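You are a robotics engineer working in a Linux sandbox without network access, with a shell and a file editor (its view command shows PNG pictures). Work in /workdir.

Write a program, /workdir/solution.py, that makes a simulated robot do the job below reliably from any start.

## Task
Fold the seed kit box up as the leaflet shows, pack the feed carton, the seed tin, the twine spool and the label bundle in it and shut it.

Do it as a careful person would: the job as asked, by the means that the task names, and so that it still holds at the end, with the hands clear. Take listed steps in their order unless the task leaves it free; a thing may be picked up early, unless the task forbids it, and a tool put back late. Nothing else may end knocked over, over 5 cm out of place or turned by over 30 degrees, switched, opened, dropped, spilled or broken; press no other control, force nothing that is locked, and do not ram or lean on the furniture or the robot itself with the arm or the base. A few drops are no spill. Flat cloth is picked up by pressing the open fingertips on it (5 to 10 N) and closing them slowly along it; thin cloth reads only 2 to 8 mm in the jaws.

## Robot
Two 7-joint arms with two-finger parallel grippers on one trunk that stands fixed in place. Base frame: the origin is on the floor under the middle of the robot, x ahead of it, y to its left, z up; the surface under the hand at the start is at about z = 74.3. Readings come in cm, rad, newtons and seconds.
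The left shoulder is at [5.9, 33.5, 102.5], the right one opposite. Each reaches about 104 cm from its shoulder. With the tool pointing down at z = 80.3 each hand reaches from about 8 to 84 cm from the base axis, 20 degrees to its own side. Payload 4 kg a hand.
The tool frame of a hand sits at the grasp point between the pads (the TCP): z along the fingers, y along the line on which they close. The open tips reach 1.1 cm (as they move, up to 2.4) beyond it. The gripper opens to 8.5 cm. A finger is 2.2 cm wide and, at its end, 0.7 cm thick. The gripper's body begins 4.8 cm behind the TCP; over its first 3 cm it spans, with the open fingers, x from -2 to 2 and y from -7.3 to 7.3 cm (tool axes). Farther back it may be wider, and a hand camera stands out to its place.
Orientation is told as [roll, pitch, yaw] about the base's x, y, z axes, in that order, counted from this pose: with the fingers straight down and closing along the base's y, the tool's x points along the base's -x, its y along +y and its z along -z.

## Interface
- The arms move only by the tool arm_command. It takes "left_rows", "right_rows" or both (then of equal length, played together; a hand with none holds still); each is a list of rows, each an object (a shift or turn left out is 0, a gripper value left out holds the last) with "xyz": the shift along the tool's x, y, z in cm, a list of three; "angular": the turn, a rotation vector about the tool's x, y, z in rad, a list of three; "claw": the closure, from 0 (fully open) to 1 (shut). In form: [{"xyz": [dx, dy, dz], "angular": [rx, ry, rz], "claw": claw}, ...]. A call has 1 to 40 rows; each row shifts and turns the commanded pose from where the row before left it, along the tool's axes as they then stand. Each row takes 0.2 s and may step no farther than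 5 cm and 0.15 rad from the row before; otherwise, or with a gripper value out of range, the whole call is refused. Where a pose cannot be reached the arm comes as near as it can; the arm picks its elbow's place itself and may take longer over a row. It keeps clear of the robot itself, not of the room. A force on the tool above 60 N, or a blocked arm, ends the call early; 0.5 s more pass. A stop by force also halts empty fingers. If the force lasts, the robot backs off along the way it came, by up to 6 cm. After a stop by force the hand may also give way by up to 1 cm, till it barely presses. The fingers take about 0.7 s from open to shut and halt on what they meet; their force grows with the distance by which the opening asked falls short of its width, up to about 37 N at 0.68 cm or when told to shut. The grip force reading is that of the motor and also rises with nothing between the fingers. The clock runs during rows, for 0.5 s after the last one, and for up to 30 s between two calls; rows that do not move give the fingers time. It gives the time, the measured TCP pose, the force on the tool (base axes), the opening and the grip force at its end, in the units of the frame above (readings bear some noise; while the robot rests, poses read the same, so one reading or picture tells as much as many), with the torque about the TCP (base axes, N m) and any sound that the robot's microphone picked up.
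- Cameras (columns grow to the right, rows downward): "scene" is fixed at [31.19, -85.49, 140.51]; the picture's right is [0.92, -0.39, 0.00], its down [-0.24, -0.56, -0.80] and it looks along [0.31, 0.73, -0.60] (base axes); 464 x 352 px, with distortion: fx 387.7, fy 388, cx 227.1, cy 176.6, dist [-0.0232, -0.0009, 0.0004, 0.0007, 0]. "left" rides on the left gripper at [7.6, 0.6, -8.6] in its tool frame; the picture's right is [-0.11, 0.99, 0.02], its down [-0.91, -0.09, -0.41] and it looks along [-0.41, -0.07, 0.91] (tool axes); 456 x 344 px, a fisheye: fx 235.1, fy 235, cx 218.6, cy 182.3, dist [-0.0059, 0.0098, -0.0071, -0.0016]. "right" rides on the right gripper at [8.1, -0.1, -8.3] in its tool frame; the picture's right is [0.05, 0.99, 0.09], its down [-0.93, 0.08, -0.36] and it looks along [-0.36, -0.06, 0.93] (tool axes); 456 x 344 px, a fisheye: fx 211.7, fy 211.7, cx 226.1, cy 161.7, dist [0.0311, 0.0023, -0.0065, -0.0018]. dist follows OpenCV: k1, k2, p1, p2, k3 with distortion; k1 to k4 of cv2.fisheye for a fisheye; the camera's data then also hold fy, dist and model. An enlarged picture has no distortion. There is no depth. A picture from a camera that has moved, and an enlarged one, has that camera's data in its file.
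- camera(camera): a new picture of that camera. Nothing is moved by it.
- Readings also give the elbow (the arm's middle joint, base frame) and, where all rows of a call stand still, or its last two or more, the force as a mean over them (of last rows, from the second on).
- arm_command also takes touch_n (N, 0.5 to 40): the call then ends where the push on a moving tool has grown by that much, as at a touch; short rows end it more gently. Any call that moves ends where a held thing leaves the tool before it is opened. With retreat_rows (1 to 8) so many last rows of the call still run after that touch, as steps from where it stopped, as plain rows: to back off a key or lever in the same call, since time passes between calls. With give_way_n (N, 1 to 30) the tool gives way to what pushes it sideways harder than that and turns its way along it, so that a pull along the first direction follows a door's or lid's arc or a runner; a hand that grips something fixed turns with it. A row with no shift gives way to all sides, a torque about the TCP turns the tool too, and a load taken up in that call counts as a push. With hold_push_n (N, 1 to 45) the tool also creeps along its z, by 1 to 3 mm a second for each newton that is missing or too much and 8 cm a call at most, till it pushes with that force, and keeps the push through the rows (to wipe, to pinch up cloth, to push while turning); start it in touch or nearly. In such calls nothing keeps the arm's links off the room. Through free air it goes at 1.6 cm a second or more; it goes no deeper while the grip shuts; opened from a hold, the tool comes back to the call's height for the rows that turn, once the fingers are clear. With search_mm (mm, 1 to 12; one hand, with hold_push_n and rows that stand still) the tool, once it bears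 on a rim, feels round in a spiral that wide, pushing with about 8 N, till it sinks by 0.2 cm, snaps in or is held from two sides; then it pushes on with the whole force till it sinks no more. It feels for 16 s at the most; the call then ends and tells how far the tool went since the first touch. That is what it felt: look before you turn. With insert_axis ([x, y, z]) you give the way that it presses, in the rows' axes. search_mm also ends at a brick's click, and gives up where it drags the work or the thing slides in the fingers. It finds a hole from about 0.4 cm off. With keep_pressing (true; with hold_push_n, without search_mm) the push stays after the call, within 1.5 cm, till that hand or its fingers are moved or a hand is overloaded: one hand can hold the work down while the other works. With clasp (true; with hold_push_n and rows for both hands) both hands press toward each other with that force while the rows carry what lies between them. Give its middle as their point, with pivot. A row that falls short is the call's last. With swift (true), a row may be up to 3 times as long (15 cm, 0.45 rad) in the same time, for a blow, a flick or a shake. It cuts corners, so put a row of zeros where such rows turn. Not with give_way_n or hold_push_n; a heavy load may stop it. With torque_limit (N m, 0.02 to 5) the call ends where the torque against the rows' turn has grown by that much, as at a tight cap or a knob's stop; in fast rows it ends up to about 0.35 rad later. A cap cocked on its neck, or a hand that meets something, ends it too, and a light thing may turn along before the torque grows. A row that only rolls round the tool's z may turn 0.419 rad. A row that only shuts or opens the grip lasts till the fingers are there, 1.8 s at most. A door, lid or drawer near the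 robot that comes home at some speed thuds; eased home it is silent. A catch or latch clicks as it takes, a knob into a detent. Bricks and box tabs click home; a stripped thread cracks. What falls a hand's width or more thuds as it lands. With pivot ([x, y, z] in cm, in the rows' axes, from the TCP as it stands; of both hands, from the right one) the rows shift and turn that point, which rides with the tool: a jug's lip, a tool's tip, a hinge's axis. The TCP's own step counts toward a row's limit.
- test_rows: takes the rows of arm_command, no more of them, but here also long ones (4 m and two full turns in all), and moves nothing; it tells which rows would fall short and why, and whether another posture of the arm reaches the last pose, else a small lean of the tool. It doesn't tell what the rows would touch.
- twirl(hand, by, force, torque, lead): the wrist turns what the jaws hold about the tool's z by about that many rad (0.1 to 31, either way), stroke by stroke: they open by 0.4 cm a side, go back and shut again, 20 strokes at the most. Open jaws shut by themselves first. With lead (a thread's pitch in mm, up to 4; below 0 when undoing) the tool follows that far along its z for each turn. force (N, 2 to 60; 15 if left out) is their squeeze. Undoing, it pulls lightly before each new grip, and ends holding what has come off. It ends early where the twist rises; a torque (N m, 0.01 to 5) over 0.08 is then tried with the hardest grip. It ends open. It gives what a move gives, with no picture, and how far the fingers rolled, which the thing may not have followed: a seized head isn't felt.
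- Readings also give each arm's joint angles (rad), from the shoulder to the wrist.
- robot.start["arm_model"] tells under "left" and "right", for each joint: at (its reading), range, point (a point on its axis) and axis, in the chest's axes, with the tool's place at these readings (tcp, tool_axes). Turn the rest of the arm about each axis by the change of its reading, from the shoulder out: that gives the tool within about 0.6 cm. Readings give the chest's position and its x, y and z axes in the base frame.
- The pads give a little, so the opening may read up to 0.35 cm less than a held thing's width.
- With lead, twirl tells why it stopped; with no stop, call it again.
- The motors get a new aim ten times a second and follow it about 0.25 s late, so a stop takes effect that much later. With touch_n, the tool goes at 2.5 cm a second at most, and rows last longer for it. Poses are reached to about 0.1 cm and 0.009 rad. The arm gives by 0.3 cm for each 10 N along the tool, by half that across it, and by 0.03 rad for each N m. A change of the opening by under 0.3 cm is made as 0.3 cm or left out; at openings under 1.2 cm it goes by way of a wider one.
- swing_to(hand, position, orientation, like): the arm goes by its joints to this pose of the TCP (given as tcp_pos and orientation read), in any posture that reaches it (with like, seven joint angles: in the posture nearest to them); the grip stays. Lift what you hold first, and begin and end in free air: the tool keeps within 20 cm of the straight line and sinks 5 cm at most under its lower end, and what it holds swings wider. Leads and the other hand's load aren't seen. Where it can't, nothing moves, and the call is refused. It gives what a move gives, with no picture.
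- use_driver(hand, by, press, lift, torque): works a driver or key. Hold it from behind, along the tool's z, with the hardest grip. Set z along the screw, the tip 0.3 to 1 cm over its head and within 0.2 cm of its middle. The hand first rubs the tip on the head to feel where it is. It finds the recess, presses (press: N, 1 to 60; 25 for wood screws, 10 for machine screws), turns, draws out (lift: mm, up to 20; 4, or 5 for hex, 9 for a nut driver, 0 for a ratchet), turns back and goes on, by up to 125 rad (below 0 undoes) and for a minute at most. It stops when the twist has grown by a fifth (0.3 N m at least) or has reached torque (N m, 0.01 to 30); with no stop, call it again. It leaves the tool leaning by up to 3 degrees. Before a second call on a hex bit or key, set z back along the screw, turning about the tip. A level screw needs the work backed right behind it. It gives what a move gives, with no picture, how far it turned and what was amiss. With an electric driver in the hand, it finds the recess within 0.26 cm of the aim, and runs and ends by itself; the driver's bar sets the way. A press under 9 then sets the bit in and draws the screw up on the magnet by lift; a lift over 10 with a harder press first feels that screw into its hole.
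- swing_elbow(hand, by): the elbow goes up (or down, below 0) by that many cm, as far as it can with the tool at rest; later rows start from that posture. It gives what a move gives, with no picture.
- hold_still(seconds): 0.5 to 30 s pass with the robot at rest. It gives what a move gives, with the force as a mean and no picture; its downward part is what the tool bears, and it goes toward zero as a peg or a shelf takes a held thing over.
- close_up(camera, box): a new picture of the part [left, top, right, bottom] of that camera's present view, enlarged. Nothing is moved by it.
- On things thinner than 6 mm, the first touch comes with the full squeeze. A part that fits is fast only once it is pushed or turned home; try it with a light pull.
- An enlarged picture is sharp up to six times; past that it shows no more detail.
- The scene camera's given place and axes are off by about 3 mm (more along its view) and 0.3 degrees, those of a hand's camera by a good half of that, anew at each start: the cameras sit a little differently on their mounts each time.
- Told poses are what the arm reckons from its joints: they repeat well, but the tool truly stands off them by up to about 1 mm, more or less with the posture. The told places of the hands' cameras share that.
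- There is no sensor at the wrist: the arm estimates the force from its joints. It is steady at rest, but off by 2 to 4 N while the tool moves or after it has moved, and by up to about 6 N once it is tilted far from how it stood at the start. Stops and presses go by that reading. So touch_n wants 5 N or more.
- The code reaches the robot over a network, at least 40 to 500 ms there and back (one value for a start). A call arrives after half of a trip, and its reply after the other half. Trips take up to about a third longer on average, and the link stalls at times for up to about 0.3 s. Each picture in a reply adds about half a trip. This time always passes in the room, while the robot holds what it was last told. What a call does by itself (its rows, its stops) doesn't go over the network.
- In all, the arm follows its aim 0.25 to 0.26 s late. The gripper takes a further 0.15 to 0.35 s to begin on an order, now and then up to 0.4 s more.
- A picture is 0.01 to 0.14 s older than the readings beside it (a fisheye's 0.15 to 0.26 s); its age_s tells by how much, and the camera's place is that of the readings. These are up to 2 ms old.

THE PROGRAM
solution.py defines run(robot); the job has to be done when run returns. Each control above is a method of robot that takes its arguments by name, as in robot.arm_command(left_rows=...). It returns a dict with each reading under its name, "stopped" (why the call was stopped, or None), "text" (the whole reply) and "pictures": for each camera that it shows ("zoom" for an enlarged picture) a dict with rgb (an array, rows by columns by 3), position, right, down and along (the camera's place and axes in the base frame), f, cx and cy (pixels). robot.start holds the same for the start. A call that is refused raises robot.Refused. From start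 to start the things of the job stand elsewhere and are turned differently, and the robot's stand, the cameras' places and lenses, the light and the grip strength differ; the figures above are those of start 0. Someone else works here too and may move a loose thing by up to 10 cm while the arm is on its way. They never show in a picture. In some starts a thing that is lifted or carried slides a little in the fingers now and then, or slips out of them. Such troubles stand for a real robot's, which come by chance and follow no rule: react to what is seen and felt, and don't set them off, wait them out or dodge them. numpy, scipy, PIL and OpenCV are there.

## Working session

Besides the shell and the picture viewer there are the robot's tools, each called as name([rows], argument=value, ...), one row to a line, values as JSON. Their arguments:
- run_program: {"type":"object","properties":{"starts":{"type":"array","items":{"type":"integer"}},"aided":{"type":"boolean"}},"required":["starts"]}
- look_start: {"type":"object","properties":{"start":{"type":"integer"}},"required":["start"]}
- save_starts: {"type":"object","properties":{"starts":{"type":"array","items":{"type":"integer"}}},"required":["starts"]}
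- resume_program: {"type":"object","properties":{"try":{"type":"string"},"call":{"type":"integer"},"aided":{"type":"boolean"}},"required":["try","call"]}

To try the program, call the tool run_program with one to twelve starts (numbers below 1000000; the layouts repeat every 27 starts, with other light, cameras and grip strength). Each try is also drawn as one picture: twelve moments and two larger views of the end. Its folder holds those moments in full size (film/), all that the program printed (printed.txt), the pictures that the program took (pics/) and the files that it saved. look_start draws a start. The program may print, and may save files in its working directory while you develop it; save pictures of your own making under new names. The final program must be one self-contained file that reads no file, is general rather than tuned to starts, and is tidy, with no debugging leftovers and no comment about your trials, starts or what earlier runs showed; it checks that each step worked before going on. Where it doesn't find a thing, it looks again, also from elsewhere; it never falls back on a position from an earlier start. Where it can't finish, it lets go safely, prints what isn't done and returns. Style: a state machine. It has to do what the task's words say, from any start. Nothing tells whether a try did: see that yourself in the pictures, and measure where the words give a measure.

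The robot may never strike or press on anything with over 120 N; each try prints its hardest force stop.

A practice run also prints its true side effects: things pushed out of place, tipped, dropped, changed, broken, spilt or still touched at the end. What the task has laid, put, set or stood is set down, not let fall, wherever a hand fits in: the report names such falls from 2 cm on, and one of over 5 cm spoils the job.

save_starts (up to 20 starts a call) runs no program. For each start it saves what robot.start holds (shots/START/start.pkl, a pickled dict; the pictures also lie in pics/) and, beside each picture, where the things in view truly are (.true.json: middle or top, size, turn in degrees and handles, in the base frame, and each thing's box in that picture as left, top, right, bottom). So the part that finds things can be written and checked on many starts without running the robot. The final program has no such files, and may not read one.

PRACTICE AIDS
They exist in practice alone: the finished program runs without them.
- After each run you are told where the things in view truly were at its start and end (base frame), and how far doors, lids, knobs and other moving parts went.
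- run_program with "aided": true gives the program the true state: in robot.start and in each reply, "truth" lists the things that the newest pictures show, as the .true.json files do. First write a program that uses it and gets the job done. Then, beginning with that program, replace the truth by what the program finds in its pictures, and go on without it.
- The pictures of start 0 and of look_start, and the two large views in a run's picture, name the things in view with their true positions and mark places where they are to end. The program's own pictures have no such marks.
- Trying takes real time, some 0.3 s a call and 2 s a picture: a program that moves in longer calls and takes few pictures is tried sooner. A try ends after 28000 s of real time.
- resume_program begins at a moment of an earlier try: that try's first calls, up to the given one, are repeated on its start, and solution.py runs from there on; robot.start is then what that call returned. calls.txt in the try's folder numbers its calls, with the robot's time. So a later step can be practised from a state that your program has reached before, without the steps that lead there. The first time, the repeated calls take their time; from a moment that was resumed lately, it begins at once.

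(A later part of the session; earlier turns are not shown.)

```bash
cd /workdir && cat src/g_states.py; cat build.py hook.py
```

```text
# ---------------------------------------------------------------------------- the states

class State(Enum):
    SURVEY = "find the blank and the things"
    MAKE_ROOM = "put the things out of the blank's way"
    SLIDE = "draw the blank to the table's edge"
    FAR_SIDE = "fold the far side up"
    NEAR_SIDE = "fold the near side up"
    FRONT_EARS = "turn the front ears in"
    BACK_EARS = "turn the back ears in"
    FRONT_WALL = "roll the front wall over the ears"
    LATCH = "press the tabs into their slots"
    BACK_WALL = "fold the back wall up"
    WINGS = "fold the lid's wings"
    FLAP = "fold the lid's flap"
    PACK = "pack the things"
    SHUT = "shut the lid"
    DONE = "nothing"


def survey(job):
    """Finds the blank, the table's height and edge and the things, and calibrates the cameras."""
    arms = job.arms
    views = [job.view(hand) for hand in HANDS]
    for hand in HANDS:
        arms.reset(hand)
    views += job.overview(((42, 24), (65, 28)) if job.box is None else ((46, 14), (62, 16)))
    for first in (0, 1):
        learn_tones(views[first::2])
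    rough = search_box(views[2:], Box((54, 0, TABLE_HEIGHT), 90, {}), range(0, 360, 4), 22)
    job.tones = {hand: learn_tones(views[first::2], rough) for first, hand in enumerate(HANDS)}
    job.box, agreement = fit_box(views, rough, free_height=True)
    if agreement < 0.35:
        raise Setback("no flat blank is to be seen")
    x, y, z = job.box.origin
    arms.move({"left": [Pose((x - 4, y + 4, z + 2), upright(0), 0)], "right": [Pose((45, -30, z + 25))]})
    if arms.move({"left": [Pose((x - 4, y + 4, z - 1.5))]}, step=0.15, touch=6):
        raise Setback("the table is not where it seemed")
    job.box.origin[2] = arms.measured("left").tip[2] - 2 * HALF
    arms.move({hand: [Pose((x - 2, y - 5 * job.box.mirror + 14 * side, z + 22), upright(0), WIDE)]
               for hand, side in SIDES.items()}, rest=2)
    views += [job.view(hand) for hand in HANDS]
    if fit_box(views[-2:], job.box)[1] < 0.35:
        raise Setback("the blank has been moved")
    job.mounts = calibrate(views, job.box)
    job.box = fit_box(views[-2:], job.box)[0]
    job.edge = find_table_edge(views[2:6], job.box)
    job.find_items(views[2:6], KINDS)
    return State.MAKE_ROOM


def make_room(job):
    """Puts aside the things that the blank would run into."""
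    missing = [name for name in KINDS if job.items[name] is None]
    if missing:
        job.search_items(missing)
    stops = [(*box.origin[:2], job.box.heading + wrap(box.heading - job.box.heading))
             for box in (job.box, job.at_edge(), job.at_work())]
    places = np.vstack([np.linspace(*stops[:2], 12), np.linspace(*stops[1:], 6)])
    lane = job.lane([job.box.moved(*place) for place in places])
    for name, kind in KINDS.items():
        if job.table.read(lane, job.items[name].foot[None])[0] < kind.radius + 2:
            job.transfer(name, job.free_spot(name, lane))
    planned = job.box
    job.look()
    if job.box.gap_to(planned) > 2:
        raise Setback("the blank has been moved")
    return State.SLIDE


def slide(job):
    """Draws the blank to the table's edge with a fingertip in each notch behind the back ears."""
    swapped = job.box.mirror * wrap(job.box.heading) > 97
    sides = dict(zip(HANDS[::job.box.mirror], (FAR, NEAR) if swapped else (NEAR, FAR)))

    def fingertip(hand, u, v, z):
        axes = tool(180 + 20 * sides[hand], 14 if hand == job.hand("front") else 0)
        pose = job.arms.within_reach(hand, job.box.place(Pose((u, sides[hand] * v, z), axes, 0)))
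        return pose.shifted(corner_drop(pose.axes) * Z)

    def both(near, far, **options):
        return job.arms.move({hand: [fingertip(hand, *point) for point in (near if side == NEAR else far)]
                              for hand, side in sides.items()}, **options)

    over, beside = [(-15.6, 13.6, 14), (-15.6, 13.6, 0.7)], [(-15.6, 13.6, -0.2)]
    near_notch, far_notch = [(-14.95, 12.65, -0.2)], [(-14.8, 12.3, -0.2)]
    both(over, over, step=2)
    both(beside + near_notch, beside + far_notch, step=0.4)
    job.box = job.at_edge()
    both(near_notch, far_notch, step=0.8, turn=2.3)
    both([(-15.4, 13.6, 0), (-15.4, 13.6, 1.5), (-12, 8, 1.5), (-12, 8, 0)], far_notch, step=1.5)
    both([(-12, 8, 0), (-12, 8, 3), (-15, 13, 16)], [(-15.4, 13.6, 0), (-15.4, 13.6, 3), (-15, 13, 16)], step=1.5)
    job.go([Pose((8, 13 * sides[job.hand("front")], 20))])
    job.look()
    if job.box.gap_to(job.at_edge()) > 3:
        raise Setback("the blank has not come along")
    return State.FAR_SIDE


def fold_far_side(job):
    """Tips the blank over the table's edge, bites the raised far side and folds it up."""
    def wall(angle):
        return on_side(FAR, angle, 0, 30, 90, 3.3)

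    name = ("side", FAR)
    standing = job.gauge(name, (40, 60, 85))
    if standing:
        job.go([wall(max(standing, 60)).backed(8).opened(WIDE), wall(max(standing, 60))])
    elif job.box.gap_to(job.at_edge()) > 3:
        return State.MAKE_ROOM
    else:
        tilt, brink = 14, job.box.origin[0] - np.polyval(job.edge, job.box.origin[1])
        raised = np.array([0, brink + 0.3 - (brink + 15) * cos(tilt), (brink + 15) * sin(tilt)])
        bite, presser = biting(raised, tool(90, 30, -31), WIDE), resting(-3, 14.2, 2 * HALF, tool(180, -12))
        job.go([Pose((10, -8, 14), bite.axes, WIDE), bite.shifted(3 * Z), bite],
               [presser.shifted((-5, 0, 12)), presser.shifted(3 * Z), presser.shifted(0.4 * Z)])
        job.go(back=[presser.shifted(-((13.2 - brink) * sin(tilt) + 0.15) * Z)], step=0.3)
        job.go([Pose(gap=1.5)], rest=4)
        job.go(back=[presser.shifted(5 * Z), Pose((-20, 0, 14), tool(180))])
    job.pinch("front")
    job.handled.add(name)
    job.go([wall(angle) for angle in np.linspace(max(standing, 60), 90, 3)], step=1)
    job.carry("front", wall(90), job.at_work())
    job.crease("front", [wall(angle) for angle in np.linspace(100, 147, 5)], 11)
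    job.go([wall(angle) for angle in np.linspace(135, 86, 5)], step=1)
    job.release("front", wall(86))
    job.confirm({name: 86})
    return State.NEAR_SIDE


def fold_near_side(job):
    """Raises the blank's front by the far wall, bites the near side and folds it up."""
    def wall(angle):
        return on_side(NEAR, angle, 4, -15, 270, 2.8)

    name = ("side", NEAR)
    standing = job.gauge(name, (40, 60, 80))
    start, holder = wall(max(standing, 55)), on_side(FAR, 88, 2, 25, 90, 3.0, 0.2)
    job.go([holder.backed(8).opened(4.2), holder], [Pose((-12, 12, 16), tool(225), 6)])
    job.pinch("front")
    job.carry("front", holder, job.at_work())
    if standing:
        job.go(back=[start.backed(7).opened(WIDE), start])
    else:
        bite = biting(np.array([4, 14.97, 0]), tool(270, -15, 35), 6).turned(V, -15, REAR_CREASE)
        job.go([holder.shifted(0.2 * Z).turned(V, -15, REAR_CREASE)], turn=3.5)
        job.go(back=[bite.shifted((-2, -1, 8)), bite.shifted(2.5 * Z), bite], step=1.5)
        job.go(back=[Pose(gap=2.8)], rest=4)
        job.go([holder], [start], step=0.5, turn=3)
    job.pinch("back")
    job.handled.add(name)
    job.release("front", holder)
    job.go([Pose((22, -5, 16), tool(180))])
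    job.crease("back", [wall(angle) for angle in np.linspace(max(standing, 55), 135, 8)], 9)
    job.go(back=[wall(angle) for angle in np.linspace(124, 80, 5)], step=1)
    job.release("back", wall(80))
    job.confirm({name: 80})
    return State.FRONT_EARS


def fold_ears(job, kind, end, bend, rest, grip):
    """Turns in the two ears at one end while the other hand pins the base."""
    worker, helper = ("front", "back")[::end]
    pin = resting(-6 * end, 0, 2 * HALF, tool(180, -35 * end))
    job.go(**{helper: [pin.shifted(8 * Z), pin.shifted(0.4 * Z)]}, step=2)
    job.go(**{helper: [pin.shifted(-0.5 * Z)]}, step=0.4)
    for side in (FAR, NEAR):
        if (kind, side) in job.box.folds:
            continue
        start = job.gauge((kind, side), (15, 45, 75))
        bending = [on_ear(end, side, angle, grip) for angle in np.linspace(start, bend, 12)]
        easing = [on_ear(end, side, angle, grip) for angle in np.linspace(bend, rest + 3, 6)]
        job.go(**{worker: [bending[0].backed(7).opened(WIDE if start else 4.2), bending[0]]})
        job.pinch(worker)
        job.handled.add((kind, side))
        job.crease(worker, bending, 7)
        job.go(**{worker: easing})
        job.release(worker, easing[-1], 2.5)
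        job.box = job.box.folded({(kind, side): rest})
    job.go(**{helper: [pin.shifted((end, 0, 8))], worker: [Pose((14 * end, 0, 16), tool(180))]})
    job.confirm({(kind, FAR): rest, (kind, NEAR): rest})


def fold_front_ears(job):
    fold_ears(job, "front ear", 1, 140, 82, 3.7)
    return State.BACK_EARS


def fold_back_ears(job):
    fold_ears(job, "back ear", -1, 152, 90, 4.3)
    return State.FRONT_WALL


def roll_front_wall(job):
    """Raises the front wall, rolls the inner wall over the ears and squeezes the two together."""
    def wall(angle, lift=0.15):
        return on_side(NEAR, angle, -2, -22, 90, 2.8, lift)

    near, far = Pose((6.3, 4.8, 2.2), tool(180, 0, 35)), Pose((7.1, -5, 1.2), tool(180, 0, -15))
    job.go([Pose((24, 0, 12), tool(270, 28), 0), Pose((24, 0, 6)), Pose((22, 0, 4))],
           [Pose((-8, 10, 14), wall(80).axes, 4.2), wall(80).backed(7), wall(80)])
    job.pinch("back")
    job.go(back=[wall(90), wall(90, 0.4).turned(V, -14, REAR_CREASE)], turn=3.5)
    job.go([by_edge((17.8, -3, 2), tool(270, 28), -U)], step=1.5)
    job.handled.add("front")
    job.go(back=[wall(90, -0.4)], turn=3)
    job.go(rolling_path(), step=0.5, turn=3.5)
    job.release("back", wall(88), 2.5)
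    job.go(back=[Pose((-8, 20, 13), tool(90, -10, 30)), Pose((-6, 22, 13), near.axes, 5), near.backed(13), near],
           step=1.5)
    job.go(back=[near.shifted(1.3 * U).opened(0)], step=0.3, rest=8)
    # The tabs scrape over the base, which takes the grip of both hands.
    job.go([Pose((3, -6, 9)), far.backed(9).opened(4.6), far], step=1.5)
    job.go([far.shifted(0.5 * U).opened(0)], step=0.3, rest=12)
    job.check_grip("back", THREE_PLY)
    job.release("front", far.shifted(0.5 * U))
    job.release("back", near.shifted(1.3 * U))
    job.go([Pose((16, -5, 18))], [Pose((-14, 8, 18))])
    job.confirm({"front": 90}, {"top": 90, "inner": 90, ("side", FAR): 89, ("side", NEAR): 89,
                                ("front ear", FAR): 90, ("front ear", NEAR): 90})
    return State.LATCH


def latch(job):
    """Presses on the wall's top until both tabs have clicked into their slots."""
    for v in (0, 5, -5):
        if job.arms.clicks < 2:
            job.go([Pose((7.3, v, 9), tool(270), 0), Pose((7.3, v, 6))])
            job.go([Pose((7.3, v, 4.2))], step=0.3, rest=3)
            job.go([Pose((7.3, v, 9))])
    if job.arms.clicks < 2:
        hold_front_wall(job)
        raise Setback("the tabs have not clicked home")
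    job.look()
    return State.BACK_WALL


def hold_front_wall(job):
    job.go([ON_FRONT_WALL.backed(7).opened(3.4), ON_FRONT_WALL])
    job.pinch("front", THREE_PLY)


def raise_back_wall(job):
    """Tips the box forward, puts a finger under the lid and folds the back wall up by it."""
    def tipped(pose, angle):
        return pose.turned(V, angle, FRONT_CREASE)

    job.go(back=[Pose((-42, 0, 20), tool(90, -40), 0)])
    hold_front_wall(job)
    job.handled.add("back")
    job.go([tipped(ON_FRONT_WALL, angle) for angle in (13, 26, 40)])
    job.go(back=[tipped(on_lid(0, 0, 22, 110, 7), 40), tipped(on_lid(0, 0, 13, 112, 2.5), 40)])
    job.go([tipped(ON_FRONT_WALL, angle) for angle in (30, 20, 10, 0)],
           [tipped(on_lid(54 - 1.35 * angle, 0, 13, 70 + angle), angle) for angle in (30, 20, 10, 0)], step=1.5)
    job.go(back=[on_lid(66, 0, 13, 60), on_lid(78, 3, 13, 50), on_lid(90, 6, 13, 40)], step=1.5)
    job.arms.wait(8)
    job.go(back=[on_lid(70, 0, 13, 55), on_lid(54, 0, 13, 60), on_lid(36, 0, 13, 60, 1), on_lid(36, 0, 25, 55, 2),
                 Pose((-36, 0, 26), tool(135, -20))], step=1.5)
    job.release("front", ON_FRONT_WALL)
    job.confirm({"back": LID_REST})
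    return State.WINGS


def fold_wings(job):
    """Creases each wing, with the box turned so that the arm reaches round it."""
    starts = {side: job.gauge(("wing", side), (15, 50, 80)) for side in (FAR, NEAR)}
    hold_front_wall(job)
    for side, x, heading in ((FAR, 48, 74), (NEAR, 51, 105)):
        if ("wing", side) in job.box.folds:
            continue
        job.carry("front", ON_FRONT_WALL, job.box.moved(x, 3 * job.box.mirror, heading * job.box.mirror))
        start = starts[side]
        grasp = on_wing(side, start, LID_REST)
        job.go(back=[grasp.backed(9).shifted(7 * Z).opened(6.8), grasp.backed(7), grasp])
        job.pinch("back")
        job.handled.add(("wing", side))
        job.crease("back", [on_wing(side, angle, np.interp(angle, (start, 90), (LID_REST, 52)))
                            for angle in np.linspace(start, 152, 12)], 9)
        job.go(back=[on_wing(side, *angles) for angles in np.linspace((152, 52), (92, 42), 6)])
        job.release("back", on_wing(side, 90, 42), 2.5)
        job.box = job.box.folded({("wing", side): 89})
    job.go(back=[Pose((-30, 0, 28), tool(225, -20))])
    job.release("front", ON_FRONT_WALL)
    job.confirm({("wing", FAR): 89, ("wing", NEAR): 89})
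    return State.FLAP


def fold_flap(job):
    """Creases the lid's flap and puts the box in its place for packing."""
    start = job.gauge("flap", (10, 30, 55))
    hold_front_wall(job)
    grasp = on_flap(start, LID_REST)
    job.go(back=[grasp.backed(8).shifted(5 * Z).opened(6.8), grasp.backed(8), grasp])
    job.pinch("back")
    job.handled.add("flap")
    job.crease("back", [on_flap(angle, LID_REST) for angle in np.linspace(start, 100, 9)], 6)
    job.go(back=[on_flap(angle, LID_REST) for angle in np.linspace(100, 60, 5)])
    job.release("back", on_flap(60, LID_REST))
    job.carry("front", ON_FRONT_WALL, job.at_work(2, 41))
    job.release("front", ON_FRONT_WALL)
    job.confirm({"flap": 58})
    return State.PACK


def pack(job):
    """Lays the next thing in its place in the box and looks that it lies there."""
    name = next(name for name in KINDS if name not in job.packed)
    kind = KINDS[name]
    hand = job.transfer(name, job.box.to_base((*kind.place, 2 * HALF)), bearing(job.box.axes @ kind.jaws))
    job.rise(job.hover(name, hand))
    job.look()
    if not job.stowed(name):
        raise Setback(f"the {name} does not lie in its place in the box")
    job.packed.add(name)
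    return State.PACK if len(job.packed) < len(KINDS) else State.SHUT


def shut(job):
    """Brings the lid over, tucks the flap in behind the front wall and pushes the lid home."""
    pin = Pose((7.7, 0, 5.2), tool(180, 50), 0)
    job.go([pin.shifted((5, 0, 9)), pin.shifted(3 * Z), pin.shifted(1.2 * Z)],
           [Pose((-36, 0, 24), tool(90, -45), 0), on_lid(36, 0, 19, 58, 3), on_lid(36, 0, 13, 58, 1.5)])
    job.go([pin], step=0.4)
    job.handled.add("lid")
    job.go(back=[on_lid(55, 0, 13, 58), on_lid(75, 3, 13, 55), on_lid(90, 8, 12, 45), on_lid(90, 30, 10, 35)],
           step=1.2)
    job.go(back=[on_lid(90, 42, 8.5, 30), on_lid(90, 52, 7.5, 27), on_lid(90, 61, 7, 25)], step=0.6)
    job.go([Pose((9, 0, 6.8)), Pose((13, 0, 8)), Pose((12, 0, 16)), Pose((7, 0, 16), tool(180, 25), 4.8),
            astride_flap(60, 58, 1.5), astride_flap(61, 64)], step=1.5)
    backstop = [by_edge((u, 0, 4), tool(90, -25), U) for u in (-9.6, -8.1)]
    job.go(back=[on_lid(90, 61, 4, 25, 1), Pose((-11, 0, 7.5)), *backstop], step=1.2)
    job.go([astride_flap(61, flap) for flap in (70, 80, 90, 106)], step=0.5)
    job.go([astride_flap(lid, 106) for lid in (68, 77)], step=0.6)
    job.go([by_finger((2.9, 0, z), tool(180, lean), 4.8, -U) for z, lean in ((6.8, 12), (5.65, -3))],
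           step=0.4, turn=3.5, rest=3)
    job.arms.wait(8)
    blocked = job.box.from_base(job.arms.measured(job.hand("front")).tip)[2] > RIM + 0.3
    job.go([Pose((5, 0, 12)), Pose((10, 0, 22))], [Pose((-12, 0, 4)), Pose((-14, 0, 16), tool(90, -45), WIDE)],
           step=1.5, rest=2)
    slanting = job.view(job.hand("back"))
    job.confirm({"lid": 90}, {"back": 90, "flap": 90})
    ajar = [job.box.folded({"lid": lid, "flap": flap}) for lid, flap in ((85, 95), (75, 100), (85, 20))]
    if blocked or likeliest([slanting], [job.box, *ajar]) is not job.box:
        raise Setback("the lid does not lie flush")
    return State.DONE


ACTIONS = {
    State.SURVEY: survey, State.MAKE_ROOM: make_room, State.SLIDE: slide,
    State.FAR_SIDE: fold_far_side, State.NEAR_SIDE: fold_near_side,
    State.FRONT_EARS: fold_front_ears, State.BACK_EARS: fold_back_ears,
    State.FRONT_WALL: roll_front_wall, State.LATCH: latch, State.BACK_WALL: raise_back_wall,
    State.WINGS: fold_wings, State.FLAP: fold_flap, State.PACK: pack, State.SHUT: shut,
}
TRIES = 5


def run(robot):
    """Each state gives the next one.  After a setback the robot lets go, looks and tries that state again."""
    job, state = Job(robot), State.SURVEY
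    setbacks, unsure = Counter(), False
    while state is not State.DONE:
        try:
            if unsure and state is not State.SURVEY:
                job.look()
            state, unsure = ACTIONS[state](job), False
        except (Setback, robot.Refused) as trouble:
            print(f"Trying to {state.value}: {trouble}.")
            job.let_go()
            unsure = True
            setbacks[state, len(job.packed)] += 1
            if setbacks[state, len(job.packed)] == TRIES:
                states = list(ACTIONS)
                print("Not done:", "; ".join(left.value for left in states[states.index(state):]))
                print("Not packed:", ", ".join(name for name in KINDS if name not in job.packed) or "nothing")
                return
    print("The box is folded, packed and shut.")
# usage: build.py [final] | [until=STATE] [RUN CALL]
import sys,glob,pickle,base64
src=''.join(open(f).read() for f in sorted(glob.glob('src/*.py')))
a=[x for x in sys.argv[1:] if '=' not in x];kw=dict(x.split('=') for x in sys.argv[1:] if '=' in x)
if a!=['final']:
    st,first,n0='','survey',0
    if a:
        d=pickle.load(open(f'runs/{a[0]}/states.pkl','rb'))[int(a[1])];st=base64.b64encode(pickle.dumps(d)).decode();first=d['name'];n0=int(a[1])
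    src+=f"\nSTATE={st!r};FIRST={kw.get('first',first)!r};N0={n0};UNTIL={kw.get('until')!r};DROPS=[{kw.get('drops','')}]\n"+open('hook.py').read()
open('solution.py','w').write(src);compile(src,'s','exec')

# ======== practice hook
import pickle, base64, traceback, inspect as _insp
np.set_printoptions(precision=2,suppress=True,linewidth=200)
AB={'left side':'Ls','right side':'Rs','left front ear':'Lfe','right front ear':'Rfe','left back ear':'Lbe','right back ear':'Rbe','front wall':'F','wall top':'T','inner wall':'I','back wall':'B','lid':'Lid','lid flap':'Flap','left lid wing':'Lw','right lid wing':'Rw'}
STATES=[f.__name__ for f in ACTIONS.values()];_run=run;_fit=fit_box;Q=[0]
def fit_box(*a,**k):
    r=_fit(*a,**k);Q[0]=r[1];return r
class Spy:
    def __init__(s,robot):
        s.r=robot;s.Refused=robot.Refused;s.start=robot.start;s.n=N0;s.T={};s.ang={};s.detail=open('detail.txt','w');s.note(robot.start);s.job=None
    def note(s,r):
        for t in r.get('truth',[]):
            s.T[t['name']]=t
            if 'now' in t: s.ang[AB[t['name'][13:]]]=t['now']
    def angles(s): return ' '.join(f'{k}{s.ang[k]:.0f}' for k in AB.values() if abs(s.ang.get(k,0))>.6)
    def err(s):
        t=s.T.get('seed kit box');b=s.job.box
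        if not t or b is None: return ''
        return f"err {b.from_base(np.array(t['centre']))[:2]} {wrap(4*(t['yaw']-b.heading))/4:.1f} t{t['tilt']}"
    def __getattr__(s,k):
        def call(**kw):
            s.n+=1;r=getattr(s.r,k)(**kw);s.note(r)
            extra=[l[:230] for l in r['text'].split('\n') if not l.startswith(('time_s','left_','right_','chest','left joints','right joints','stops so far')) and k=='arm_command' and 'as much as was asked' not in l]
            fr=[f for f in _insp.stack(0) if f.function in STATES]
            where=f'{fr[0].function}:{fr[0].lineno}' if fr else ''
            if extra and extra!=['heard: click, click']: print('  TEXT',s.n,where,*extra)
            b=s.job.box
            if b is not None and 'left_tcp_pos' in r:
                o=[]
                for h in HANDS:
                    R=Rotation.from_euler('xyz',r[h+'_orientation']).as_matrix()@DOWN
                    o.append(f"{h[0]} {b.from_base(r[h+'_tcp_pos']+TIP*R[:,2]).round(1)} F{(r[h+'_contact_force']@b.axes).round().astype(int)} w{r[h+'_grip_width']} g{r[h+'_grasp_force']:.0f}")
                print(s.n,k[:4],where,*o,s.err(),s.angles(),'STOP' if r.get('stopped') else '','|',*[np.degrees(r[h+'_joint angles']).round().astype(int) for h in HANDS],file=s.detail,flush=True)
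            return r
        return call
def install(robot):
    spy=Spy(robot);saved=[];states={}
    init=Job.__init__
    def __init__(j,r):
        init(j,r);spy.job=j
        if STATE:
            d=pickle.loads(base64.b64decode(STATE));j.mounts,j.tones,j.edge,j.arms.clicks=d['mounts'],d['tones'],d['edge'],d['clicks']
            j.box=Box(*d['box']);j.handled=d['handled'];j.packed=d['packed'];j.items={k:v and (Sighting(*v) if len(v)>4 else Sighting(v[0],np.array([*v[1][:2],j.box.origin[2]]),v[2],5,v[3],False)) for k,v in d['items'].items()};j.table=table_grid(j.box.origin[2],.4)
            j.bare=np.unpackbits(d['bare'])[:j.table.points[...,0].size].reshape(j.table.points.shape[:2])>0
    Job.__init__=__init__
    view=Job.view
    def v(j,hand,*a):
        w=view(j,hand,*a);b=j.box
        saved.append((spy.n,hand,w.picture,tuple(w.pose),dict(spy.T),j.mounts[hand],j.tones[hand],b and (b.origin.copy(),b.heading,dict(b.folds))));return w
    Job.view=v
    mv=Arms.move;drops=list(DROPS)
    def m(a,paths,step=3.0,*r,**k):
        h=k.get('loaded')
        if h and step==2 and drops and spy.job.box.folds:
            f=drops.pop(0)
            if f<0:
                j=spy.job;g=a.aims[h];w=a.measured(h).gap
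                p=np.array([60,25*SIDES[h],j.table.z+w/2+.1]) if f==-1 else j.box.to_base((1,-6,6.3))
                up=Pose(p,upright(0));on=up.turned(V,-82,p)
                mv(a,{h:[g.shifted(12*Z),up.shifted(10*Z),on.shifted(8*Z),on]},2,5);mv(a,{h:[Pose(gap=w+1.5)]},rest=5)
                mv(a,{h:[on.shifted(9*Z),up.shifted(10*Z)]});print('EDGE at',spy.n);raise Slip('test edge')
            if f:
                P=a.plan(paths,step,7.5)[h][1:];n=int(f*len(P));w=a.measured(h).gap
                mv(a,{h:P[:n-1]+[P[n-1].opened(w+.6),P[n].opened(w+.6),P[min(n+1,len(P)-1)].opened(w-.6)]},2.1,7.6)
                a.wait(2);print('DROP at',spy.n,spy.job.box.from_base(a.aims[h].tip).round(1));raise Slip('test drop')
        return mv(a,paths,step,*r,**k)
    Arms.move=m
    def wrapstate(name,f):
        def g(j,*a):
            if j.bare is not None:
                states[spy.n]=dict(name=name,handled=set(j.handled),packed=set(j.packed),mounts=j.mounts,tones=j.tones,edge=j.edge,clicks=j.arms.clicks,box=(j.box.origin.copy(),j.box.heading,dict(j.box.folds)),items={k:v and tuple(v) for k,v in j.items.items()},bare=np.packbits(j.bare))
            n=spy.n
            if name==UNTIL: raise KeyboardInterrupt
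            try: return f(j,*a)
            except Setback: print(f"{n}-{spy.n} {name}",spy.err(),f"q{Q[0]:.2f}",spy.angles()); raise
            finally: print(f"== {n}-{spy.n} {name}",spy.err(),f"q{Q[0]:.2f}",spy.angles(),file=spy.detail)
        return g
    for k,f in list(ACTIONS.items()): ACTIONS[k]=wrapstate(f.__name__,f)
    if FIRST!='survey': ACTIONS[State.SURVEY]=lambda j: list(ACTIONS)[STATES.index(FIRST)]
    def finish():
        pickle.dump(saved,open('views.pkl','wb'));pickle.dump(states,open('states.pkl','wb'))
        j=spy.job
        if j.box: print('box',j.box.origin,j.box.heading,'edge',j.edge,*[f"{n[:6]} {j.box.from_base(np.array(spy.T[n]['centre'])).round(1)}" for n in KINDS if n in spy.T])
    return spy,finish
def run(robot):
    spy,finish=install(robot)
    try: _run(spy)
    except KeyboardInterrupt: pass
    except Exception: print(traceback.format_exc()[-900:])
    finish()
```

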